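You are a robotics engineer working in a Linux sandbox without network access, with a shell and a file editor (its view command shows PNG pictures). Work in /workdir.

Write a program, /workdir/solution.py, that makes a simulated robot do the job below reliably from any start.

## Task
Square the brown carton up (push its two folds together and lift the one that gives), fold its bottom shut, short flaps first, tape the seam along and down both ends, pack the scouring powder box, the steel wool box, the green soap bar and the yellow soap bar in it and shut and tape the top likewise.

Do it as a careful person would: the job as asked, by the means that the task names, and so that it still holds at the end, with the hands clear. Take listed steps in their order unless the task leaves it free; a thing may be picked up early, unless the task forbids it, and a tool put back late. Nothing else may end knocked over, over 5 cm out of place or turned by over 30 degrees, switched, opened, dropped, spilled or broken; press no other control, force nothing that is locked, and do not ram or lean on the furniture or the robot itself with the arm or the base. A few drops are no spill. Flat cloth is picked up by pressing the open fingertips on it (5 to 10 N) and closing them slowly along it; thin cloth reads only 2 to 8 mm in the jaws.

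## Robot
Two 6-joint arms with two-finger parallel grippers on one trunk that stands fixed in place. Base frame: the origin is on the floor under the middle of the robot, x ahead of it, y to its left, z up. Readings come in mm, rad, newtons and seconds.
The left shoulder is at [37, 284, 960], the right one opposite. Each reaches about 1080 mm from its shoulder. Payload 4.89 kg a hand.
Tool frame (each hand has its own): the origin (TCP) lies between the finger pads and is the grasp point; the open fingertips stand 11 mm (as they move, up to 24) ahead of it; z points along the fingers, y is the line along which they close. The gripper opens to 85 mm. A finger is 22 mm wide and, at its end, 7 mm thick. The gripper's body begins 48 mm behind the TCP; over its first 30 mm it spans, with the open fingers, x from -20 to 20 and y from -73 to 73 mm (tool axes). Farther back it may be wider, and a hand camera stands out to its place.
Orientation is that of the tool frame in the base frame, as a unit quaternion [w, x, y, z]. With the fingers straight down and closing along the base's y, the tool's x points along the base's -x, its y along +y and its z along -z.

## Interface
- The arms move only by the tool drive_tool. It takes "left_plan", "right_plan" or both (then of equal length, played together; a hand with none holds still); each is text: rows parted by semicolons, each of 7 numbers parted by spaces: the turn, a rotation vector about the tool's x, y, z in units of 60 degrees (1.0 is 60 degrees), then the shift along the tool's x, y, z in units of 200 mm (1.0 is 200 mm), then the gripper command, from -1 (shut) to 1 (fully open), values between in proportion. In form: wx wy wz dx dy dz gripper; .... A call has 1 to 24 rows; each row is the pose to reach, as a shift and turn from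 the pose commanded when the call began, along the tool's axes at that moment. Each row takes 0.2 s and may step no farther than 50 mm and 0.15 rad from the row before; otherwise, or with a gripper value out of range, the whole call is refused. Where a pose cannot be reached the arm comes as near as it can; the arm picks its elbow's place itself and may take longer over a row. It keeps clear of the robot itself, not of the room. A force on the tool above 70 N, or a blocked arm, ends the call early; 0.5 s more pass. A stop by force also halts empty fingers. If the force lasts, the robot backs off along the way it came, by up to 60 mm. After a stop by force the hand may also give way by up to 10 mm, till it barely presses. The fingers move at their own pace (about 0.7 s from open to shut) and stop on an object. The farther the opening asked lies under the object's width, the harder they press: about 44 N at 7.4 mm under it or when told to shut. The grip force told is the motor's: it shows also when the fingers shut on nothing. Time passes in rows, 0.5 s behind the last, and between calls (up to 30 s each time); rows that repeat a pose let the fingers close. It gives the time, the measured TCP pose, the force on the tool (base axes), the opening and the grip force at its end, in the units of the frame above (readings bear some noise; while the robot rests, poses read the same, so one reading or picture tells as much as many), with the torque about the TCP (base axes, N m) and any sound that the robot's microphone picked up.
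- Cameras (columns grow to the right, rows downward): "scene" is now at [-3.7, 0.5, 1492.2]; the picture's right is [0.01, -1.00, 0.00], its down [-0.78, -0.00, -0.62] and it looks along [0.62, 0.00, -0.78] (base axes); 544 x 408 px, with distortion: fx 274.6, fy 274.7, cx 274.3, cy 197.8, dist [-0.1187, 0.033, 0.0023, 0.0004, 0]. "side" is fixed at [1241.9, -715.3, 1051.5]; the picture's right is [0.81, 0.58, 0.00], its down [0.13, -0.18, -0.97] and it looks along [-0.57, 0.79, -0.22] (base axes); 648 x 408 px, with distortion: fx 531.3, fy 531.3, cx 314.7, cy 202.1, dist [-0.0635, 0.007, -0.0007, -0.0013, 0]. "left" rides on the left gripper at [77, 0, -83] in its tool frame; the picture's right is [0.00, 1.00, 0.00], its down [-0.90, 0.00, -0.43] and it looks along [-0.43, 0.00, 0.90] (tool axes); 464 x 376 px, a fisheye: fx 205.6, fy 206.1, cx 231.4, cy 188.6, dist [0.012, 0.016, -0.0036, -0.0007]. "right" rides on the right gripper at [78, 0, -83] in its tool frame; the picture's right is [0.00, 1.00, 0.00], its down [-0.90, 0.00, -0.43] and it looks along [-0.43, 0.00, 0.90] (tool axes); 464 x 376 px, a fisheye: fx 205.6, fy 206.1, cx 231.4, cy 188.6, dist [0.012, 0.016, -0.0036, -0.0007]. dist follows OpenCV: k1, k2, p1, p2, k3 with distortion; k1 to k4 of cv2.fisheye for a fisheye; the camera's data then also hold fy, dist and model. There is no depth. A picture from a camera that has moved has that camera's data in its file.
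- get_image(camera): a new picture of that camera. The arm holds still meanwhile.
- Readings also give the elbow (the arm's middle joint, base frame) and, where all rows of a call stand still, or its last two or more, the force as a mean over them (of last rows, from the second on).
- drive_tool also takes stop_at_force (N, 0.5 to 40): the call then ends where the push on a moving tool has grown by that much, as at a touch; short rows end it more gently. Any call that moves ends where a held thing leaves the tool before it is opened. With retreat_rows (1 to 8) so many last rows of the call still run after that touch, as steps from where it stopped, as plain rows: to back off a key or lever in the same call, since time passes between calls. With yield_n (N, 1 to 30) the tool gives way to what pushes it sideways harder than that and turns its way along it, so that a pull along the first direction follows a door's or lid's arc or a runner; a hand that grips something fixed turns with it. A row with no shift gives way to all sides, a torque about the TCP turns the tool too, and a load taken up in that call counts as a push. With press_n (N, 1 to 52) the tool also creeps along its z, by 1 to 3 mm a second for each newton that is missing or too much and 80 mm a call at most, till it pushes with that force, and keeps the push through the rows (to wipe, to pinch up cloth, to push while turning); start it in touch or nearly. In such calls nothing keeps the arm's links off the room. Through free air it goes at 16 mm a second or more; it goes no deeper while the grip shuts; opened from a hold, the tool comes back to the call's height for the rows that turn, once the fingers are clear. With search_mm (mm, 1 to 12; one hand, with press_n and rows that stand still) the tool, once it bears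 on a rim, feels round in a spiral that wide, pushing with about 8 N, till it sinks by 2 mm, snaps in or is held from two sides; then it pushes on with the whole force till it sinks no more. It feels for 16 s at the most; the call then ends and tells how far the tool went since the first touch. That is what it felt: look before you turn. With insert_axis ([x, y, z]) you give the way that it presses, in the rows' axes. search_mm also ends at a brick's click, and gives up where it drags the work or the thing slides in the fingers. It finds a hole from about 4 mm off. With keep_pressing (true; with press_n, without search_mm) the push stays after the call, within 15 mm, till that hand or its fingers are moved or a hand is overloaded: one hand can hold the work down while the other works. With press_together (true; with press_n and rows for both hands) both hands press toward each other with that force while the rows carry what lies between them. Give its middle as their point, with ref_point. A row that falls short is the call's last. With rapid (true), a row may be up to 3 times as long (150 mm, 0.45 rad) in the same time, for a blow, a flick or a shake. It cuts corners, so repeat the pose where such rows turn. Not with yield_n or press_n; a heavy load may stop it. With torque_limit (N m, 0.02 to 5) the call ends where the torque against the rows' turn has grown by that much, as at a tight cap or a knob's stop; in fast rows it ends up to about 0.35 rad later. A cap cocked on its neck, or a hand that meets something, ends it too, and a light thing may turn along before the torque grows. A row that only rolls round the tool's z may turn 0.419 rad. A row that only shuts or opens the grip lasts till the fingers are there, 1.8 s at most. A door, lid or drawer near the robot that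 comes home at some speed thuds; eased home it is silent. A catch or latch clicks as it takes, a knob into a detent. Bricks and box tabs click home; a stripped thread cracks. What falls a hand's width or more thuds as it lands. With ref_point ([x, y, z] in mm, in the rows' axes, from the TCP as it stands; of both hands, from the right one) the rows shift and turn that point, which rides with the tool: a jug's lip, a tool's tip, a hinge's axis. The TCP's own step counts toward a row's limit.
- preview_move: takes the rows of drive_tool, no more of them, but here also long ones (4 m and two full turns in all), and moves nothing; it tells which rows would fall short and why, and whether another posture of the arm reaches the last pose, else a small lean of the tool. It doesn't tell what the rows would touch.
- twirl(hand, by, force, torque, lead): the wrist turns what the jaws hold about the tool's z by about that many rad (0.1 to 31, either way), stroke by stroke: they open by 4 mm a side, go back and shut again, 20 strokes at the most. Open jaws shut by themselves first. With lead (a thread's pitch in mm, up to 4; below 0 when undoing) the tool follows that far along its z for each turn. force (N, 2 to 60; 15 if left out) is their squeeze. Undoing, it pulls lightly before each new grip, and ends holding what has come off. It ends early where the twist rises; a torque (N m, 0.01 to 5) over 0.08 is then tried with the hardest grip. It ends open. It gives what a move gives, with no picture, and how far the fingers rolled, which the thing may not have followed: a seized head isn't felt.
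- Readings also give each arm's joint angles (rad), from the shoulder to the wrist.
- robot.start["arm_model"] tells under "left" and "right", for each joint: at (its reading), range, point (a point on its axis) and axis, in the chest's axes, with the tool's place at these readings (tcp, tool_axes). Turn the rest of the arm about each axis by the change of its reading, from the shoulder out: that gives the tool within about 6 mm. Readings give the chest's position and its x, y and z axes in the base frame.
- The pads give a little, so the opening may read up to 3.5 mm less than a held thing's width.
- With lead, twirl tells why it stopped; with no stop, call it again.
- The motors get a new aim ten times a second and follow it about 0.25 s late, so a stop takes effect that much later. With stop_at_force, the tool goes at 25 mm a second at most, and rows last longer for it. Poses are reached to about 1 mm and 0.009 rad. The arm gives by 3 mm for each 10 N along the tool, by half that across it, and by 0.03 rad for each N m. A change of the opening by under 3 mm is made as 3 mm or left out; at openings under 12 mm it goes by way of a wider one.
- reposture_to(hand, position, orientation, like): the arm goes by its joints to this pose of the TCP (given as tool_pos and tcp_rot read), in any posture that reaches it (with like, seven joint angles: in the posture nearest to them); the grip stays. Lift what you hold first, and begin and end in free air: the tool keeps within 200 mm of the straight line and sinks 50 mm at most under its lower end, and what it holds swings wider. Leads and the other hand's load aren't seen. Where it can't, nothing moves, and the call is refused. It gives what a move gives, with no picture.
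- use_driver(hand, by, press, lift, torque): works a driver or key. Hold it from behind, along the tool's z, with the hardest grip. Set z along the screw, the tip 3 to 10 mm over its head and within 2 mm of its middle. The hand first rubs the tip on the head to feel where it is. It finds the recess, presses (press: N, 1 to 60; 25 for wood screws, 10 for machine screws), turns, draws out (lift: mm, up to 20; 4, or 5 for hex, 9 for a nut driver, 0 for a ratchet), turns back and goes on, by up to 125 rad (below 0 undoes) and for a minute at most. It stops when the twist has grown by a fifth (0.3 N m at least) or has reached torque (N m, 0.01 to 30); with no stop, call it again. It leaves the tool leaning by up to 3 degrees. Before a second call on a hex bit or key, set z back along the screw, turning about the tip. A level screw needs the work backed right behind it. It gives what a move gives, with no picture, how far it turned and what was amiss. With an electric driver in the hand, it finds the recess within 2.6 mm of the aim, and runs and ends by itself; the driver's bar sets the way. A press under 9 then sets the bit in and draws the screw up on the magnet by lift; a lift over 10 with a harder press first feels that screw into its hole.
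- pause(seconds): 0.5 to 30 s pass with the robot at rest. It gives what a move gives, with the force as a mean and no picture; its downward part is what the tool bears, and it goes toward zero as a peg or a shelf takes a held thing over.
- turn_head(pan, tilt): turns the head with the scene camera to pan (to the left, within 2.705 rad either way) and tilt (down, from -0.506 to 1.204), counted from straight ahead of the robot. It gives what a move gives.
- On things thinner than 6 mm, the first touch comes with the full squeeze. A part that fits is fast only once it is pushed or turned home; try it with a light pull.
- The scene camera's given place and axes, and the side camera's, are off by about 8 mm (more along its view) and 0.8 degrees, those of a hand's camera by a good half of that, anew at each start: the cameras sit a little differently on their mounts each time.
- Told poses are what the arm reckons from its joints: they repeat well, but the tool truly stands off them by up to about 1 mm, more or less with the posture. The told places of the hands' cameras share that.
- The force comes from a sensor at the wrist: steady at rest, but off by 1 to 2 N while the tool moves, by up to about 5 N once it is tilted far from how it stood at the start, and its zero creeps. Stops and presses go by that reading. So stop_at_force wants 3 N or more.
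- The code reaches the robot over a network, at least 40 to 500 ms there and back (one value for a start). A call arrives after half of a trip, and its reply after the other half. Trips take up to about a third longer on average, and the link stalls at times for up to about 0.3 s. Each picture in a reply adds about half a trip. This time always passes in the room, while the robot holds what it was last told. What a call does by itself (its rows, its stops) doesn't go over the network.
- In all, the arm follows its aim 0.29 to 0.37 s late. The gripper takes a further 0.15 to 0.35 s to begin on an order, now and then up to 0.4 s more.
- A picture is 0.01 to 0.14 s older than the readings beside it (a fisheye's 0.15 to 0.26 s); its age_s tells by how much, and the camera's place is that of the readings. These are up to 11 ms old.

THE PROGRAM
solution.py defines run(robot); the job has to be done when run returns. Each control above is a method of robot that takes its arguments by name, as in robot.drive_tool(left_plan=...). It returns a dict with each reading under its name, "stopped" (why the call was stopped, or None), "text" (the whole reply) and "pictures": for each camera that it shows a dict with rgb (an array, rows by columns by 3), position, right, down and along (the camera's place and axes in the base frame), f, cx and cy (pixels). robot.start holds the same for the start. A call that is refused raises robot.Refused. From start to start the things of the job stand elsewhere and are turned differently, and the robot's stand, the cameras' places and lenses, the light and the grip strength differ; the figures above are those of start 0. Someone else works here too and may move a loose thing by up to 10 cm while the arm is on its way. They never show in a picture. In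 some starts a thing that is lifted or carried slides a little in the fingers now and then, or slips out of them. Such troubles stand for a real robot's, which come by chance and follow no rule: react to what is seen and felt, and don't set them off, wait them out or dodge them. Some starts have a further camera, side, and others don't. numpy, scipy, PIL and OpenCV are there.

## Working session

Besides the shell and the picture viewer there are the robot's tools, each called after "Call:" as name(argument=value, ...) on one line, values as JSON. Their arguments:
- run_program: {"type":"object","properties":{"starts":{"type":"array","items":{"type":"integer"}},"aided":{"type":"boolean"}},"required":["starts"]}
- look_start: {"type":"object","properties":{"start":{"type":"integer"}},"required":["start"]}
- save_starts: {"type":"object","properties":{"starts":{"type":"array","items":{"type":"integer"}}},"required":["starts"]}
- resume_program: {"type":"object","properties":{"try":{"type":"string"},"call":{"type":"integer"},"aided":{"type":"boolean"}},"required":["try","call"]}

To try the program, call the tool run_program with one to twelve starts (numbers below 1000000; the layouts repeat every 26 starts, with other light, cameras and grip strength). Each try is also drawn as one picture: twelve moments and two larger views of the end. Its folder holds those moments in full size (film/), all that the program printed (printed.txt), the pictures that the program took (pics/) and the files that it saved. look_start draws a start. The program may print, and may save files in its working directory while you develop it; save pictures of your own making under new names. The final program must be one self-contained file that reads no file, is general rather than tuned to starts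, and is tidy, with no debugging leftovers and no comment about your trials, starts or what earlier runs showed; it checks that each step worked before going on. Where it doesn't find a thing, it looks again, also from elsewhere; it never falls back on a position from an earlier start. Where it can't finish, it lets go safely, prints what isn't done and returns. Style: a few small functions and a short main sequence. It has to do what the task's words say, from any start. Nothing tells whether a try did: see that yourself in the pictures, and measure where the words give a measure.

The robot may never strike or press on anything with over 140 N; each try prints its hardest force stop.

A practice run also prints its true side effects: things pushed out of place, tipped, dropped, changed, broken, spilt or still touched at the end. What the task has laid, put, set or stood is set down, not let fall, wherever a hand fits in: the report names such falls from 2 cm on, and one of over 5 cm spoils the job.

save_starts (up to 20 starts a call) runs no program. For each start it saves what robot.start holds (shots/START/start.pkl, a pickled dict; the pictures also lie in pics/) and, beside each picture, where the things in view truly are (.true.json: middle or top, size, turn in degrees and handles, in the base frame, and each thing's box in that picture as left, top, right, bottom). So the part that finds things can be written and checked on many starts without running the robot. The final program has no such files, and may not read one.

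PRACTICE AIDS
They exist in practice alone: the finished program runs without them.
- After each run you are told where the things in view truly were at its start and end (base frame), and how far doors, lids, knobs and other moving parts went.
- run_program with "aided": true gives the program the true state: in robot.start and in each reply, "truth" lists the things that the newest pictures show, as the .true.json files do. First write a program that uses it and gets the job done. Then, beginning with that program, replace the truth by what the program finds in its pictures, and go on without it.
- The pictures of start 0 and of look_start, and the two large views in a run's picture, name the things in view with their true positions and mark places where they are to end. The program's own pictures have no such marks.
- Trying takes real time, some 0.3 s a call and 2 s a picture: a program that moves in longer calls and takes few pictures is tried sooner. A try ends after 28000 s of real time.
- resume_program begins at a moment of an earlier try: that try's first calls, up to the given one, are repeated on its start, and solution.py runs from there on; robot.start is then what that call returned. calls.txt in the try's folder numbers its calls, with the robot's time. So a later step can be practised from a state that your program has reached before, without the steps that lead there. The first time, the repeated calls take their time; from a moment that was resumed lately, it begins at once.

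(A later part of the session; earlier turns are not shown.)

```bash
cd /workdir && cat src/a_geo.py src/b_vis.py src/c_things.py
```

```text
"""Erects a flat carton, tapes its bottom, packs four goods in it and tapes its top.

Lengths are in mm and angles in degrees, except for joint angles. Poses are 4 x 4 matrices.
"""
import collections
import contextlib
import functools
import itertools

import cv2
import numpy as np
from numpy.linalg import inv, norm
from scipy.ndimage import gaussian_filter1d
from scipy.spatial.transform import Rotation

# ---------------------------------------------------------------- geometry

X, Y, Z = np.eye(3)


def sind(angle):
    return np.sin(np.radians(angle))


def cosd(angle):
    return np.cos(np.radians(angle))


def unit(v):
    return np.asarray(v, float) / (norm(v, axis=-1, keepdims=True) + 1e-12)


def shift(*offset):
    T = np.eye(4)
    T[:3, 3] = np.ravel(offset)
    return T


def turn(axis, angle, about=(0, 0, 0)):
    T = np.eye(4)
    T[:3, :3] = cv2.Rodrigues(unit(axis) * np.radians(angle))[0]
    T[:3, 3] = about - T[:3, :3] @ about
    return T


def pose(place, z, x):
    """The frame at a place with the given z axis and an x axis as near to x as can be."""
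    z, y = unit(z), unit(np.cross(z, x))
    T = shift(place)
    T[:3, :3] = np.transpose([np.cross(y, z), y, z])
    return T


def level(x, y, z, yaw):
    return shift(x, y, z) @ turn(Z, yaw)


def yaw_of(T):
    return np.degrees(np.arctan2(T[..., 1, 0], T[..., 0, 0]))


def at(T, points):
    return np.asarray(points, float) @ T[:3, :3].T + T[:3, 3]


def rotvec(T):
    return Rotation.from_matrix(T[:3, :3]).as_rotvec()


def gap(A, B):
    """Distance and angle between two poses."""
    return norm(A[:3, 3] - B[:3, 3]), np.degrees(norm(rotvec(inv(A) @ B)))


def close(A, B, distance, angle):
    return max(np.divide(gap(A, B), (distance, angle))) < 1


def between(A, B, share):
    T = shift(A[:3, 3] + share * (B[:3, 3] - A[:3, 3]))
    T[:3, :3] = A[:3, :3] @ cv2.Rodrigues(share * rotvec(inv(A) @ B))[0]
    return T


def plate(corner, one, other):
    return np.asarray(corner, float) + np.array([[0, 0], [1, 0], [1, 1], [0, 1]]) @ np.array([one, other])


def disc(x, y, z, radius):
    return np.array([(x + radius * cosd(a), y + radius * sind(a), z) for a in range(0, 360, 20)])


def block(low, high):
    """The top and the four sides of a box."""
    a, b, c = np.diag(np.subtract(high, low))
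    return [plate(high, -a, -b), plate(low, a, c), plate(low, b, c), plate(high, -a, -c), plate(high, -b, -c)]


# ---------------------------------------------------------------- pictures


def ramp(value, low, high):
    return np.clip((value - low) / (high - low), 0, 1)


def white_balanced(rgb):
    """A picture without its colour cast, which shows in its lightest and in its darkest parts."""
    pixels = rgb[abs(rgb.max(-1) - 0.5) < 0.47]
    lightest = pixels[pixels.min(1) >= np.percentile(pixels.min(1), 97)]
    darkest = pixels[pixels.max(1) <= np.percentile(pixels.max(1), 10)]
    cast = np.sqrt(lightest.mean(0) * darkest.mean(0))
    return np.minimum(rgb * cast.max() / cast, 1)


class Picture:
    """A camera picture that can be read at points of the room."""

    def __init__(self, data, correction=(0, 0, 0)):
        self.data = data
        self.axes = np.array([data['right'], data['down'], data['along']])
        self.eye = data['position'] + correction @ self.axes
        self.rgb = white_balanced(cv2.GaussianBlur(np.asarray(data['rgb'], np.float32), (0, 0), 0.6) / 255)

    def project(self, points):
        ray = (points - self.eye) @ self.axes.T
        k, across = self.data['dist'], norm(ray[..., :2], axis=-1) + 1e-9
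        off = np.arctan2(across, ray[..., 2])
        if self.data['model'] == 'fisheye':
            scale = off * np.polyval([*k[::-1], 1], off ** 2) / across
            x, y = ray[..., 0] * scale, ray[..., 1] * scale
            seen = off < 1.09
        else:
            a, b = (ray[..., i] / np.maximum(ray[..., 2], 1) for i in (0, 1))
            r2 = a * a + b * b
            scale = np.polyval([k[4], k[1], k[0], 1], r2)
            x = a * scale + 2 * k[2] * a * b + k[3] * (r2 + 2 * a * a)
            y = b * scale + 2 * k[3] * a * b + k[2] * (r2 + 2 * b * b)
            seen = off < 1.05
        pixel = np.stack([self.data['cx'] + self.data['f'] * x, self.data['cy'] + self.data['fy'] * y], -1)
        return np.where(seen[..., None], pixel, -9).astype(np.float32)

    def colours(self, points):
        """Colours at a two-dimensional array of points; NaN outside the picture."""
        return cv2.remap(self.rgb, self.project(points), None, cv2.INTER_LINEAR, borderValue=(np.nan,) * 3)


def hsv(colours):
    return np.moveaxis(cv2.cvtColor(np.nan_to_num(colours), cv2.COLOR_RGB2HSV), -1, 0)


def tint(hue, width, saturation):
    """A measure from 0 to 1 of how well colours have a hue and at least a saturation."""
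    def likeness(colours):
        h, s, v = hsv(colours)
        off = abs((h - hue + 180) % 360 - 180) / (1 + ramp(v, 0.88, 0.98))  # overexposure shifts hues
        return ramp(off / width, 1.4, 0.6) * ramp(s - saturation, -0.08, 0.08) * ramp(v, 0.06, 0.14)
    return likeness


RED, AMBER, BLUE, BROWN = tint(0, 11, 0.5), tint(33, 12, 0.56), tint(216, 16, 0.36), tint(32, 20, 0.22)


def dark(colours):
    return ramp(hsv(colours)[2], 0.55, 0.3)


def robot_grey(colours):
    _, s, v = hsv(colours)
    return ramp(v, 0.3, 0.2) * ramp(s * v, 0.09, 0.05)


def card(colours):
    """Brown that is lighter and fuller than most of the brown in view, which is the table's."""
    _, s, v = hsv(colours)
    brown = BROWN(colours)
    common = brown >= min(0.5, brown.max())
    return brown * ramp(s / (np.median(s[common]) + 0.01) + v / (np.median(v[common]) + 0.01), 1.9, 2.4)


def white(colours):
    _, s, v = hsv(colours)
    return ramp(s, 0.3, 0.18) * ramp(v, 0.4, 0.6)


CELL = 4
GROUND = np.stack(np.meshgrid(np.arange(100, 1900, CELL), np.arange(-1100, 1000, CELL), 0, indexing='ij'), -1)[:, :, 0]


def spot(pictures, height, patches, yaws, near=(800, 0), within=800):
    """Finds a level pattern of patches (likeness, outline, weight); gives its score and x, y, yaw."""
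    reach = int(max(norm(outline[:, :2], axis=1).max() for _, outline, _ in patches) / CELL) + 2
    i, j = np.nonzero(norm(GROUND[..., :2] - near[:2], axis=-1) < within + reach * CELL)
    ground = GROUND[i.min():i.max(), j.min():j.max()]
    allowed = norm(ground[..., :2] - near[:2], axis=-1) < within
    views = [picture.colours(ground + height * Z) for picture in pictures]
    weights = [1 - robot_grey(view) for view in views]
    maps = {like: np.float32(sum(like(v) * w for v, w in zip(views, weights)) / np.maximum(sum(weights), 0.5))
            for like, _, _ in patches}
    best = (-np.inf, None)
    for yaw in yaws:
        kernels = {like: 0 for like in maps}
        for like, outline, weight in patches:
            corners = np.int32((at(turn(Z, yaw), outline)[:, 1::-1] / CELL + reach) * 16)
            mask = cv2.fillPoly(np.zeros((2 * reach + 1,) * 2, np.float32), [corners], 1, shift=4)
            kernels[like] += mask * weight / mask.sum()
        score = sum(cv2.filter2D(maps[like], -1, kernels[like], borderType=cv2.BORDER_CONSTANT) for like in maps)
        score *= allowed
        if score.max() > best[0]:
            best = (score.max(), np.array([*ground.reshape(-1, 3)[score.argmax(), :2], yaw], float))
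    return best


def point_counts(faces, pitch):
    return np.concatenate([1 + norm(face - np.roll(face, -1, 0), axis=1) // pitch for face in faces]).astype(int)


def edge_points(faces, counts):
    """Points along the faces' edges, the edges' directions and the middles of their faces."""
    starts, ends = np.vstack(faces), np.vstack([np.roll(face, -1, 0) for face in faces])
    middles = np.vstack([face * 0 + face.mean(0) for face in faces])
    edge = np.repeat(np.arange(len(starts)), counts)
    share = np.concatenate([(np.arange(n) + 0.5) / n for n in counts])[:, None]
    return starts[edge] + share * (ends - starts)[edge], (ends - starts)[edge], middles[edge]


def hidden(points, eye, faces):
    """Which points lie behind one of the faces."""
    result = np.zeros(len(points), bool)
    for face in faces:
        normal = unit(np.cross(face[1] - face[0], face[2] - face[1]))
        behind = (points - face[0]) @ normal * np.sign((eye - face[0]) @ normal) < -1
        sides = (points - eye) @ unit(np.cross(face - eye, np.roll(face, -1, 0) - eye)).T
        result |= behind & ((sides > 0.3).all(1) | (sides < -0.3).all(1))
    return result


OFFSETS = np.arange(-90, 91) * 0.0025


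def edge_profiles(picture, points, normals, like, contrast):
    """For each edge point, how much each offset along its outward normal looks like that edge."""
    reach = norm(points - picture.eye, axis=1)[:, None, None] * OFFSETS[:, None]
    colours = picture.colours(points[:, None] + normals[:, None] * reach)
    inner, outer = np.roll(colours, 3, 1), np.roll(colours, -3, 1)
    change = np.log((inner + 0.05) / (outer + 0.05))
    light = change.mean(-1, keepdims=True)
    step = np.tanh(3 * abs(light[..., 0]) + 6 * norm(change - light, axis=-1))
    profiles = np.nan_to_num(like(inner) * (contrast * step + (1 - contrast) * (1 - like(outer))))
    profiles[:, :4] = profiles[:, -4:] = 0
    return profiles


def fit(pictures, shape, guess, spread, like, contrast=0.0, pitch=8):
    """Adjusts the numbers of shape(*numbers), a list of faces, till its edges lie on the pictures' edges.

    Gives the mean edge score and the numbers.
    """
    numbers, spread = np.array(guess, float), np.array(spread, float)
    draws = np.random.default_rng(0).standard_normal((8, 600, len(numbers)))
    counts = point_counts(shape(*numbers), pitch)
    for scale in (1, 0.4, 0.12):
        faces = shape(*numbers)
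        points, ways, middles = edge_points(faces, counts)
        slopes = np.stack([edge_points(shape(*numbers + 0.01 * d), counts)[0] - points for d in np.diag(spread)], -1)
        profiles, gains = [], []
        for picture in pictures:
            ray = points - picture.eye
            normals = unit(np.cross(ray, ways))
            normals *= np.sign(np.sum(normals * (points - middles), 1, keepdims=True))
            seen = ~hidden(points + 2.5 * unit(middles - points), picture.eye, faces)
            seen &= np.isfinite(picture.colours(points[None])[0, :, 0])
            if seen.any():
                profiles.append(edge_profiles(picture, points[seen], normals[seen], like, contrast))
                gains.append(np.einsum('mi,mik->mk', normals / norm(ray, axis=1, keepdims=True), slopes)[seen])
        if not profiles:
            return 0.0, numbers
        profiles, gains = np.vstack(profiles), np.vstack(gains) * 100 / 0.0025
        mean, root = np.zeros(len(numbers)), scale * np.eye(len(numbers))
        for draw in draws:
            tries = mean + draw @ root.T
            blurred = gaussian_filter1d(profiles, 0.7 + 0.2 * np.median(norm(gains @ root, axis=1)), axis=1)
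            index = np.clip(np.rint(tries @ gains.T).astype(int) + 90, 0, 180)
            score = blurred[np.arange(len(gains)), index].mean(1)
            score -= 0.002 * np.sum(((numbers - guess) / spread + tries) ** 2, 1)
            best = tries[np.argsort(-score)[:40]]
            mean = best.mean(0)
            root = np.linalg.cholesky(np.atleast_2d(np.cov(best.T)) + 0.08 * root @ root.T)
        numbers += mean * spread
    index = np.clip(np.rint(gains @ mean).astype(int) + 90, 2, 178)
    return np.max([profiles[np.arange(len(gains)), index + d] for d in (-2, 0, 2)], 0).mean(), numbers


# ---------------------------------------------------------------- what the things look like

PADS = [face for side in (43.2, -43.2) for face in (
    np.array([(x, side, z) for x, z in ((11, -25.3), (11, 6.7), (8, 11), (-8, 11), (-11, 6.7), (-11, -25.3))]),
    plate((11, side, -25.3), (0, 0.16 * side, 0), (0, 0, 32)))]

GOODS = {'scouring powder box': ((22, 9, 0.44), (100, 55, 38)),
         'steel wool box': ((268, 22, 0.26), (80, 55, 36)),
         'green soap bar': ((148, 40, 0.26), (85, 52, 30)),
         'yellow soap bar': ((62, 18, 0.34), (85, 52, 30))}
TABLE, TRAY, FLAT = (1200, 800, 0), (210, 260, 13), (370, 253, 8)
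LEAFLET = plate((-210, 0, 0), (420, 0, 0), (0, 124, 265))
TRAY_FLOOR = 4

# The tape gun lies on its side plate; x points to its head, z is up.
HUB, ROLLER = np.array([36, 7, 53.5]), np.array([141.5, -50.5, 29])
HANDLE = block((-152, -29, 14), (-27, -9, 44))
GUN = HANDLE + [disc(*HUB, 37)]

# The erected carton's frame lies amid its walls; x runs along its seams, z toward its top.
OUTSIDE = np.array([114, 79, 52.5])
TUBE, OPEN_BOX, SHUT_BOX = ((-OUTSIDE - bottom * Z, OUTSIDE + top * Z) for bottom, top in ((74, 74), (0, 74), (0, 0)))
LYING, UPSIDE_DOWN = turn(X, -90), turn(X, 180)

COVERS = {'robot': [((-200, -560, 650), (170, 560, 800)), ((-10, -490, 800), (130, 490, 1020)),
                    ((-110, -45, 800), (10, 45, 1420)), ((-150, -100, 1450), (60, 100, 1650))],
          'table': [((-600, -400, -60), (600, 400, 0))],
          'clutter, wall and shelf': [((-600, 130, 0), (600, 400, 65)), ((-1500, 400, -700), (1500, 600, 1500)),
                                      ((-600, 60, 715), (900, 420, 1500))],
          'leaflet': [((-210, 0, 0), (210, 100, 297))],
          'tray': [((-105, -130, 0), (105, 130, 15))],
          'flat carton': [((0, -127, 0), (370, 127, 12)), ((370, -65, 0), (410, 65, 12))],
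          'gun': [((-20, -62, 0), (154, 62, 58)), ((-153, -30, 0), (-20, -8, 46))],
          **{name: [((-a / 2, -b / 2, 0), (a / 2, b / 2, c))] for name, (_, (a, b, c)) in GOODS.items()}}


def rectangle(length, width, z=0):
    return plate((-length / 2, -width / 2, z), (length, 0, 0), (0, width, 0))


def box(size):
    return block((-size[0] / 2, -size[1] / 2, 0), (size[0] / 2, size[1] / 2, size[2]))


def patch(like, length, width, margin):
    """The pattern of a rectangle that has a look which its surroundings lack."""
    share = length * width / ((length + 2 * margin) * (width + 2 * margin))
    return [(like, rectangle(length, width), 1 / (1 - share)),
            (like, rectangle(length + 2 * margin, width + 2 * margin), -1 / (1 - share))]


def best_fit(pictures, shape, guess, spread, like, **options):
    """The best of several fits from guesses round the given one."""
    guesses = guess + np.random.default_rng(1).standard_normal((5, len(guess))) * spread * 0.8
    return max((fit(pictures, shape, g, spread, like, **options) for g in [guess, *guesses]), key=lambda f: f[0])


def camera_correction(picture, tool):
    """How far a hand camera truly sits from its told place, in its own axes, judged by the open finger pads."""
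    score, offset = best_fit([picture], lambda *offset: [at(tool @ shift(offset), face) for face in PADS],
                             np.zeros(3), (4, 4, 5), dark, contrast=1, pitch=2)
    return score, picture.axes @ tool[:3, :3] @ -offset


def settle(pictures, faces, height, guess, spread, like, **options):
    """Fits the faces of a rigid thing that stands at a height; gives the edge score and its frame."""
    score, (x, y, yaw) = best_fit(pictures, lambda x, y, yaw: [at(level(x, y, height, yaw), f) for f in faces],
                                  guess, spread, like, **options)
    return score, level(x, y, height, yaw)


def find_table(pictures, table):
    _, guess = spot(pictures, table, patch(BROWN, *TABLE[:2], 60), range(0, 180, 3), (950, 0), 700)
    return settle(pictures, [rectangle(*TABLE)], table, guess, (20, 20, 2), BROWN, contrast=0.5, pitch=25)


def find_leaflet(pictures, table):
    foot = [(white, plate((-205, 0, 0), (410, 0, 0), (0, 20, 0)), 1),
            (BROWN, plate((-250, -30, 0), (500, 0, 0), (0, 22, 0)), 1)]
    _, guess = spot(pictures, table[2, 3] + 5, foot, range(0, 360, 4), table[:3, 3], 280)
    return settle(pictures, [LEAFLET], table[2, 3], guess, (25, 25, 4), white, contrast=0.7, pitch=15)


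def find_tray(pictures, height, near, within):
    _, guess = spot(pictures, height + 8, patch(BLUE, *TRAY[:2], 25), range(0, 180, 6), near, within)
    return settle(pictures, [rectangle(*TRAY)], height, guess, (12, 12, 5), BLUE)


def find_flat_carton(pictures, height, near, within):
    """The flat carton's frame has its origin on fold A, the one nearer to the slots, and x toward fold C."""
    _, guess = spot(pictures, height + 8, patch(card, *FLAT[:2], 25), range(0, 180, 5), near, within)
    score, middle = settle(pictures, [rectangle(*FLAT)], height, guess, (14, 14, 5), BROWN, contrast=1)

    def slots(frame):
        across = [[(150 + d, y, 9) for d in range(-14, 15)] for y in (*range(-115, -55, 4), *range(58, 118, 4))]
        light = np.vstack([picture.colours(at(frame, across)).mean(-1) for picture in pictures])
        return np.nansum(np.minimum(1 - light.min(1) / np.minimum(light[:, 0], light[:, -1]), 0.4))

    return score, max((middle @ turn(Z, a) @ shift(-FLAT[0] / 2, 0, 0) for a in (0, 180)), key=slots)


def find_gun(pictures, height, near, within):
    pattern = [(RED, disc(*HUB, 32), 0.5), (AMBER, disc(*HUB, 54), 0.5), (AMBER, disc(*HUB, 37), -0.25),
               (RED, plate((-150, -36, 0), (120, 0, 0), (0, 34, 0)), 0.5)]
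    _, guess = spot(pictures, height + 50, pattern, range(0, 360, 8), near, within)
    return settle(pictures, GUN, height, guess, (10, 10, 8), RED, pitch=4)


def find_good(name, pictures, height, near, within):
    """A good has a coloured wrapper with a white label on top; what shows none of its colour scores low."""
    (hue, width, saturation), size = GOODS[name]
    colour, top = tint(hue, width, saturation), np.array(size[:2])

    def wrapper(colours):
        return np.maximum(tint(hue, width, 0.6 * saturation)(colours), white(colours) * ramp(hsv(colours)[2], 0.7, 0.9))

    pattern = 3 * patch(colour, *top + 10, 30) + patch(wrapper, *top, 12) + [(white, rectangle(*top - 16), 0.7)]
    _, guess = spot(pictures, height + TRAY_FLOOR + size[2], pattern, range(0, 180, 10), near, within)
    score, frame = settle(pictures, box(size), height + TRAY_FLOOR, guess, (8, 8, 8), wrapper, contrast=0.7, pitch=4)
    inside = at(frame, np.random.default_rng(0).uniform(*COVERS[name][0], (1, 400, 3)))
    coloured = max(colour(picture.colours(inside)).mean() for picture in pictures)
    return score * np.interp(coloured, [0, 0.04], [0.4, 1]), frame


def carton_faces(frame, extent, corner=90, thickness=4):
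    """The walls with their open flaps, and the ends that are shut; corner is the angle at fold A."""
    slant, both = turn(Z, -corner), 2 * thickness / (1 + abs(cosd(corner)))
    along, across = 220 * X + both * at(slant, Y), 150 * at(slant, X) - both * Y
    low, high = (plate(end[2] * Z - (along + across) / 2, along, across) for end in extent)
    walls = [np.array([low[i - 1], low[i], high[i], high[i - 1]]) for i in range(4)]
    return [at(frame, face) for face in walls + [end for end in (low, high) if abs(end[0, 2]) == OUTSIDE[2]]]


def rested(frame, extent, height, corner=90):
    """The frame of the carton, raised or lowered till its lowest point is at a height."""
    return shift(0, 0, height - np.min(carton_faces(frame, extent, corner), (0, 1))[2]) @ frame


def find_carton(pictures, height, guess, extent, corner, doubt):
    """Fits the carton on the side that the guess rests on; doubt is how far place and corner may be off."""
    def frame(x, y, yaw, corner):
        return rested(shift(x, y, 0) @ turn(Z, yaw, guess[:3, 3]) @ guess, extent, height, corner)

    score, numbers = best_fit(pictures, lambda *numbers: carton_faces(frame(*numbers), extent, numbers[3], 1.5),
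                              np.array([0, 0, 0, corner]), (doubt[0], doubt[0], doubt[0] / 3, doubt[1]),
                              BROWN, contrast=1)
    return score, frame(*numbers), numbers[3]
```

```bash
cd /workdir && cat src/d_arm.py src/e_bot.py src/f_poses.py
```

```text
# ---------------------------------------------------------------- the arms' shape and reach

L, R = 'left', 'right'
OTHER = {L: R, R: L}
MIRROR = {L: np.array([1, -1, 1]), R: np.ones(3)}
SHOULDER = np.array([60, -420, 960])
UPPER_ARM, FOREARM, WRIST_ASIDE, WRIST_ON, HAND = 425, 392, 134, 100, 242
JOINT_RANGE = np.array([[-1.2, -1.0, 0.0, -1.1, 0.15, -3.05], [1.6, 1.9, 2.8, 4.7, 2.9, 3.05]])
HAND_CAMERA = np.array([77, 0, -83])
PARKED = {L: pose((440, 330, 1090), (0.45, -0.3, -0.85), -X), R: pose((470, -420, 1090), (0.45, 0.3, -0.85), -X)}


def ahead(opening):
    """How far the fingertips stand ahead of the TCP."""
    return np.interp(opening, [0, 20, 40, 60, 85], [24, 23.5, 21.3, 18, 11])


def dot(a, b):
    return np.sum(a * b, -1)


def arm_plane(swing):
    zero = 0 * swing
    return np.stack([np.cos(swing), np.sin(swing), zero], -1), np.stack([-np.sin(swing), np.cos(swing), zero], -1)


def joints_for(side, T):
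    """Joint angles for tool poses, and the slack in reach and joint range (below 0: not reachable)."""
    x, z, place = (T[..., :3, i] * MIRROR[side] for i in (0, 2, 3))
    wrist = place - HAND * z - SHOULDER
    radius = np.maximum(norm(wrist[..., :2], axis=-1), WRIST_ASIDE)
    swing = np.arctan2(wrist[..., 1], wrist[..., 0]) - np.arcsin(WRIST_ASIDE / radius)
    out, aside = arm_plane(swing)
    link = unit(np.cross(z, aside))
    end = wrist - WRIST_ON * link - WRIST_ASIDE * aside
    bend = np.arccos(np.clip((dot(end, end) - UPPER_ARM ** 2 - FOREARM ** 2) / (2 * UPPER_ARM * FOREARM), -1, 1))
    lift = np.arctan2(dot(end, out), end[..., 2]) - np.angle(UPPER_ARM + FOREARM * np.exp(1j * bend))
    nod = (lift + bend + np.arctan2(link[..., 2], dot(link, out)) + 1.33) % (2 * np.pi) - 1.33
    roll = np.arctan2(dot(np.cross(x, link), z), -dot(link, x))
    joints = np.stack([swing, lift, bend, nod, np.arccos(np.clip(dot(z, aside), -1, 1)), roll], -1)
    in_range = np.minimum(joints - JOINT_RANGE[0], JOINT_RANGE[1] - joints).min(-1)
    return joints, np.min([UPPER_ARM + FOREARM - 1 - norm(end, axis=-1), 200 * in_range, radius - 200], 0)


def in_reach(side, T):
    """A tool pose, leaned toward the shoulder by the few degrees that the arm may need to reach it."""
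    axis = np.cross(Z, SHOULDER * MIRROR[side] - T[:3, 3])
    leaned = np.array([turn(axis, angle, T[:3, 3]) @ T for angle in range(15)])
    return leaned[np.argmax(joints_for(side, leaned)[1] > 0)]


def links(side, joints):
    """Tool poses for joint angles, and the centres of the spheres that cover the arm."""
    swing, lift, bend, nod, tilt, roll = np.moveaxis(joints[..., None], -2, 0)
    out, aside = arm_plane(swing[..., 0])
    upper, fore, link = (np.sin(a) * out + np.cos(a) * Z for a in (lift, lift + bend, lift + bend - nod + np.pi / 2))
    elbow = SHOULDER + UPPER_ARM * upper
    end = elbow + FOREARM * fore
    z = np.cross(aside, link) * np.sin(tilt) + aside * np.cos(tilt)
    x = -link * np.cos(roll) - np.cross(z, link) * np.sin(roll)
    x, z, place = (v * MIRROR[side] for v in (x, z, end + WRIST_ASIDE * aside + WRIST_ON * link + HAND * z))
    T = np.zeros(x.shape[:-1] + (4, 4)) + np.eye(4)
    T[..., :3, :] = np.stack([x, np.cross(z, x), z, place], -1)
    centres = ([elbow + 145 * aside - d * upper for d in (0, 90, 180)] + [end - d * fore for d in range(65, 400, 65)]
               + [end + d * aside for d in (-10, 55)] + [end + WRIST_ASIDE * aside + d * link for d in (-15, 45)])
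    return T, np.stack(centres, -2) * MIRROR[side]


ARM_RADII = [75, 60, 55, 45, 45, 45, 45, 55, 62, 50, 45, 50, 45]


def hand_spheres(opening):
    """Rows of x, y, z and radius in the tool frame: first the fingers, then the body, the wrist and the camera."""
    half, tip = opening / 2, ahead(opening)
    finger = [(6, half + 4, tip - 5, 5), (-6, half + 4, tip - 5, 5), (0, half + 6, tip - 24, 10),
              (0, half + 14, tip - 48, 15), (0, 48 + half / 5, -60, 18), (0, 20, -66, 22)]
    return np.array([(x, y * s, z, r) for x, y, z, r in finger for s in (1, -1)]
                    + [(0, 0, z, 43) for z in (-110, -155, -200)]
                    + [(0, 0, -255, 50), (85, 0, -92, 27), (55, 0, -118, 18), (-48, 0, -107, 25)])


def body(side, joints, opening, load=()):
    """Centres and radii of the spheres that cover an arm, its hand and what that holds."""
    T, arm = links(side, joints)
    hand = np.vstack([hand_spheres(opening), *load])
    centres = hand[:, :3] @ np.swapaxes(T[..., :3, :3], -1, -2) + T[..., None, :3, 3]
    return np.concatenate([centres, arm], -2), np.r_[hand[:, 3], ARM_RADII]


def clearance(spheres, solids):
    """The least distance from spheres to solids, each given as frame, low corner, high corner."""
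    least = np.inf
    for frame, low, high in solids:
        local = at(inv(frame), spheres[0])
        beyond = np.maximum(np.subtract(low, local), local - high)
        least = np.minimum(least, norm(np.maximum(beyond, 0), axis=-1) + np.minimum(beyond.max(-1), 0) - spheres[1])
    return least.min(-1)


def separation(one, other):
    squares = dot(one[0], one[0])[..., None] + dot(other[0], other[0])[..., None, :]
    distances = np.sqrt(abs(squares - 2 * one[0] @ np.swapaxes(other[0], -1, -2)))
    return (distances - one[1][:, None] - other[1]).min((-1, -2))


def search(merit, mean, spread, rounds=6, count=150):
    """Looks for the numbers with the highest merit by ever narrower sampling; gives merit and numbers."""
    random = np.random.default_rng(0)
    best, root = np.array([mean], float), np.diag(spread)
    for _ in range(rounds):
        tries = np.vstack([best, best[:3].mean(0) + random.standard_normal((count, len(spread))) @ root.T])
        merits = merit(tries)
        best = tries[np.argsort(-merits)[:count // 10]]
        root = np.linalg.cholesky(0.8 * np.atleast_2d(np.cov(best.T)) + 0.2 * root @ root.T)
    return merits.max(), best[0]


def polyline(corners, steps):
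    shares = np.linspace(0, 1, steps + 1)[1:, None]
    points = corners[..., :-1, None, :] + shares * np.diff(corners, axis=-2)[..., None, :]
    return points.reshape(corners.shape[:-2] + (-1, corners.shape[-1]))


def route(start, goal, room):
    """Joint angles that lead from start to goal such that room(joints), the clearance, stays ample; or None."""
    ends = room(np.array([start, goal]))
    lever = np.array([700, 700, 500, 300, 300, 120])

    def corners(detours):
        via = detours[:, :12].reshape(-1, 2, 6) + detours[:, None, 12:18]
        via += [start, goal] + np.clip(detours[:, 18:, None], 0, 1) * [goal - start, start - goal]
        return np.concatenate([via[:, :1] * 0 + start, via, via[:, :1] * 0 + goal], 1)

    def lack(path):
        wanted = [min(e, 35) + norm((path - q) * lever, axis=-1) / 6 for e, q in zip(ends, (start, goal))]
        return np.maximum(np.minimum(np.minimum(*wanted), 35) - room(path), 0).max(-1)

    def merit(detours):
        way = corners(detours)
        return -norm(np.diff(way, axis=1) * lever, axis=-1).sum(1) - 40 * lack(polyline(way, 12))

    straight = np.r_[np.zeros(18), 0.3, 0.3]
    for wide, rounds in ((0, 0), (0.12, 8), (0.3, 14), (0.5, 20)):
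        detour = search(merit, straight, [wide / 2] * 12 + [wide] * 6 + [0.3] * 2, rounds)[1] if wide else straight
        path = polyline(corners(detour[None])[0], 40)
        if lack(path) < 5 or wide and room(path).min() > min(12, ends.min() - 3):
            return path
    return None


# ---------------------------------------------------------------- driving the robot


class Trouble(Exception):
    """A step did not work."""


Load = collections.namedtuple('Load', 'name frame grasp spheres')


def tool_pose(reply, side):
    T = shift(reply[side + '_tool_pos'])
    T[:3, :3] = Rotation.from_quat(np.roll(reply[side + '_tcp_rot'], -1)).as_matrix()
    return T


class Bot:
    """The robot, with the poses last commanded and what is known of the things round it."""

    def __init__(self, robot):
        self.robot, self.reply = robot, robot.start
        self.aim = {side: self.tool(side) for side in (L, R)}
        self.opening = {side: min(85, self.width(side)) for side in (L, R)}
        self.loads = {}
        self.corrections = dict.fromkeys((L, R, 'scene'), (0, 0, 0))
        self.idle, self.holding_down = {L, R}, set()
        self.solids = {}
        self.note('robot', np.eye(4))
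        self.sounds, self.gun_home, self.failures = '', None, 0
        self.table = 740  # the usual height of a table, till it is felt

    def tool(self, side):
        return tool_pose(self.reply, side)

    def width(self, side):
        return self.reply[side + '_gripper_width']

    def force(self, side):
        return np.array(self.reply[side + '_wrist_force'])

    def look(self, camera):
        return Picture(self.robot.get_image(camera=camera)['pictures'][camera], self.corrections[camera])

    def drive(self, rows, **options):
        """Plays a list of poses for each hand that moves. After a stop, a hand that holds flaps presses anew."""
        def text(side, T):
            step = inv(self.aim[side]) @ T
            numbers = (*rotvec(step) / np.radians(60), *step[:3, 3] / 200, self.opening[side] / 42.5 - 1)
            return ' '.join(f'{n:.5f}' for n in numbers)

        plans = {side + '_plan': '; '.join(text(side, T) for T in poses) for side, poses in rows.items()}
        try:
            self.reply = self.robot.drive_tool(**plans, **options)
        except self.robot.Refused as refusal:
            raise Trouble(f'a move was refused ({refusal})') from refusal
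        self.sounds += self.reply.get('heard', '')
        stopped = self.reply['stopped'] or next((key for key in self.reply if 'out of reach' in key), '')
        pressing_rows = {side: [self.aim[side]] for side in self.holding_down - set(rows)}
        for side in (L, R):
            self.aim[side] = self.tool(side) if stopped else rows.get(side, [self.aim[side]])[-1]
        if stopped and pressing_rows:
            self.drive(pressing_rows)
        return stopped

    def move(self, paths, openings=(), pace=45, hold=0, **options):
        """Takes hands together through their poses, at pace mm a row. Tells whether a touch ended it."""
        self.opening.update(openings)
        self.idle -= set(paths)
        paths = {side: [self.aim[side]] + [in_reach(side, T) for T in np.reshape(path, (-1, 4, 4))]
                 for side, path in paths.items()}
        rows = {side: [] for side in paths}
        for legs in zip(*(zip(path, path[1:]) for path in paths.values())):
            count = 1 + int(np.max([np.divide(gap(*leg), (pace, min(8.2, pace / 3))) for leg in legs]))
            for side, leg in zip(paths, legs):
                rows[side] += [between(*leg, (i + 1) / count) for i in range(count)]
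        rows = {side: poses + poses[-1:] * hold for side, poses in rows.items()}
        while any(rows.values()):
            stopped, done = self.drive({side: poses[:24] for side, poses in rows.items()}, **options), 24
            self.check_loads(stopped)
            if 'as much as was asked' in stopped:
                return True
            if 'held thing left' in stopped:
                done = int(stopped.split()[3]) - 1
            elif stopped:
                raise Trouble(stopped)
            rows = {side: poses[done:] for side, poses in rows.items()}
        return False

    def check_loads(self, stopped):
        for side, load in list(self.loads.items()):
            empty = self.width(side) < 10 or self.reply[side + '_gripper_force'] < 3
            if empty or 'held thing left' in stopped and side + ' hand' in stopped:
                del self.loads[side]
                self.note(load.name, shift((self.aim[side] - load.frame @ load.grasp)[:3, 3] * (1, 1, 0)) @ load.frame)
                raise Trouble(f'the {load.name} slipped out of the hand')

    def grip(self, side, opening):
        self.move({side: self.aim[side]}, {side: opening}, hold=2)
        return self.width(side)

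    def back_off(self, *sides, by=60):
        self.move({side: self.aim[side] @ shift(0, 0, -by) for side in sides})
        self.idle |= set(sides)

    def rise(self, side, by=60):
        self.move({side: shift(by * Z) @ self.aim[side]})

    def note(self, name, frame, boxes=None):
        """Keeps where a thing is, and the boxes that cover it."""
        self.solids[name] = [(frame, low, high) for low, high in boxes or COVERS[name]]
        return frame

    def frame(self, name):
        return self.solids[name][0][0]

    def free_hands(self):
        return [side for side in (L, R) if side not in self.holding_down and side not in self.loads]

    def obstacles(self, *without):
        return [solid for name, parts in self.solids.items() if name not in without for solid in parts]

    def joints(self, side):
        return joints_for(side, self.aim[side])[0]

    def spheres(self, side, joints=None):
        load = self.loads[side].spheres if side in self.loads else ()
        return body(side, self.joints(side) if joints is None else joints, self.opening[side], load)

    def room(self, side, joints):
        """The clearance of an arm at these joint angles from all things and from the other arm."""
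        spheres = self.spheres(side, joints)
        return np.minimum(clearance(spheres, self.obstacles()), separation(spheres, self.spheres(OTHER[side])))

    def travel(self, side, goal, opening=None):
        """Takes a hand through free air to a pose. An idle arm that is in its way is parked first."""
        other = OTHER[side]
        if opening is not None:
            self.opening[side] = opening
        end, slack = joints_for(side, in_reach(side, goal))
        if other in self.idle and separation(self.spheres(side, np.linspace(self.joints(side), end, 9)),
                                             self.spheres(other)).min() < 30:
            self.idle -= {side}
            self.park(other)
        path = route(self.joints(side), end, lambda joints: self.room(side, joints)) if slack > -1 else None
        if path is None:
            raise Trouble(f'there is no free way for the {side} arm')
        poses, kept = links(side, path)[0], [self.aim[side]]
        for T, after in zip(poses, poses[1:]):
            if not close(kept[-1], after, 45, 8.2):
                kept.append(T)
        self.move({side: kept[1:] + [goal]})

    def park(self, *sides):
        for side in sides:
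            if not close(self.aim[side], PARKED[side], 5, 5):
                self.travel(side, PARKED[side])


# ---------------------------------------------------------------- how the hands stand in each step
#
# A stance is a tool pose with an opening. A beat holds the stances of the hands at one moment.
# Squaring is told in the frame of fold A: the folds A, B and C lie at x = 0, 220 and 370.
# Folding and taping are told in the frame of the rim: between the long flaps' creases, x along the seam.

GRASP = shift(-42, -19, 29) @ turn(Y, -30) @ pose((0, 0, 0), -Z, X)
GUN_LOAD = np.c_[at(inv(GRASP), [(36, 7, 29), (120, -40, 29), (-90, -19, 29), (-135, -19, 29)]), [58, 40, 22, 22]]


def leaning(toward, angle):
    """Where the fingers point when the hand leans toward a side."""
    return -Z * cosd(angle) - toward * sind(angle)


def tips_on(place, normal, z, x, opening):
    """The stance in which both fingertips just touch a surface."""
    T = pose(place, z, x)
    return shift(11 * abs(T[:3, 0] @ normal) * normal) @ T @ shift(0, 0, -ahead(opening)), opening


def pressing(place, toward, lean, opening):
    return tips_on(place, Z, leaning(toward, lean), toward, opening)


def behind_fold(lean, off=0):
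    return pose((-3 - off, 0, 1.5 + 22 * sind(lean)), leaning(-X, lean), -X) @ shift(11, 0, -ahead(40)), 40


def against_fold(x, z, lean=0):
    return pose((x, 0, z), leaning(-X, lean), X) @ shift(11, 0, 10 - ahead(40)), 40


def lifting_fold(angle, ease=0):
    """Follows fold C when the end wall has risen by an angle, pushing it toward fold A."""
    fold = np.array([220 + 150 * cosd(angle), 150 * sind(angle)])
    x, z = fold + unit(fold) * (ease + np.interp(angle, [7, 12, 20, 40, 90], [-19, -13, -8, -3, 3]))
    return against_fold(x, z + np.interp(angle, [30, 90], [4.5, -0.5]), np.degrees(np.arctan2(*fold[::-1])) - 3)


def pushing_wall(angle):
    reach, rise = (150, -4) if angle < 90 else (135, 14 - 4 * cosd(angle))
    return against_fold(220 + reach * cosd(angle) + 4 * sind(angle), reach * sind(angle) + rise,
                        np.interp(angle, [35, 70], [-25, 0]))


def pinning_flap(y=-110, z=4):
    return pressing((150, y, z), -Y, 42, 40)


def on_flap(outward, angle, reach):
    """A point of the outer face of the flap on one side, and that face's normal."""
    crease = outward * (112, 77, 0) - 4 * abs(outward[0]) * Z
    normal = outward * cosd(angle) + Z * sind(angle)
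    return crease + reach * (Z * cosd(angle) - outward * sind(angle)) + 2 * normal, normal


def folding(outward, angle, reach, opening):
    return tips_on(*on_flap(outward, angle, reach), leaning(outward, 35), outward, opening)


def hooking_flap(angle, reach):
    """The open hand hooks the far short flap with the inside of a finger."""
    T = pose(on_flap(X, angle, reach)[0], leaning(X, np.interp(angle, [0, 60], [10, 0])), -Y)
    return shift(-22 * Y) @ T @ shift(0, 42.5, -ahead(85)), 85


def folding_short_flaps(angle):
    return {L: folding(-X, angle + 0.1 * max(angle - 50, 0), 47, 60), R: hooking_flap(angle, 40)}


def spanning_flaps(z=-2):
    return pressing((0, -22, z), -Y, 0, 85)


def pinching_flap(angle):
    return turn(X, angle, (0, 77, 0)) @ pose((-97, 77, 55), leaning(-X, 55), -X), 40


def straddling_seam(z=2):
    return pressing((-65, 0, z), -X, 20, 75)


def beside_seam(z=2):
    return pressing((0, 52, z), Y, 40, 60)


def rolling(x, z, pitch):
    """The gun stands over the seam with its roller's axis at x, z and its head pitched down."""
    return pose((x, 0, z), -Y, (cosd(pitch), 0, -sind(pitch))) @ shift(-ROLLER) @ GRASP, 0


def hugging(normal, aside, swing, cone):
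    """Both fingertips on a wall, in the carton's own frame; the hand lies on a cone round the wall's normal."""
    z = -normal * cosd(cone) + (Z * cosd(swing) + np.cross(normal, Z) * sind(swing)) * sind(cone)
    return tips_on(normal * OUTSIDE + aside * abs(np.cross(normal, Z)), normal, z, normal, 40)


HUGS = {tuple(normal): np.array([[hugging(normal, aside, swing, cone)[0] for swing in range(0, 360, 12)
                                  for cone in (35, 48, 60, 68)] for aside in (-35, 0, 35)])
        for normal in (X, -X, Y, -Y)}
FLAT_TOUCHES = [pressing((220, 0, 13), toward, lean, 85) for toward in (X, -X) for lean in (0, 15, 30)]
GUN_TOUCHES = [pressing(HUB + out * toward, toward, lean, opening)
               for out, opening in ((10, 55), (18, 46), (23, 38), (27, 32), (31, 26))
               for toward in (at(turn(Z, angle), X) for angle in range(40, 200, 10)) for lean in (30, 40, 48, 55)]
SQUARING = ([{L: behind_fold(0), R: against_fold(385, 12)}, {L: behind_fold(27), R: lifting_fold(86)}]
            + [{L: pinning_flap(), R: pushing_wall(angle)} for angle in (30, 80, 135)])
FOLDING = ([{**folding_short_flaps(-25), R: hooking_flap(-10, 70)}, folding_short_flaps(-25), folding_short_flaps(90)]
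           + [{L: stance, R: spanning_flaps()}
              for stance in (pinching_flap(0), pinching_flap(55), folding(Y, 10, 55, 60))]
           + [{L: folding(Y, 90, 55, 60), R: stance} for stance in (spanning_flaps(100), folding(-Y, -25, 55, 40))]
           + [{L: straddling_seam(60), R: folding(-Y, 90, 55, 40)}])
TAPING = ([{L: straddling_seam(), R: rolling(*place)} for place in ((140, -55, 93), (126, 20, 93), (60, 12, 90))]
          + [{L: beside_seam(), R: rolling(*place)}
             for place in ((0, 12, 75), (-132, 3, 30), (-122, -55, 25), (-170, -40, 54))])
```

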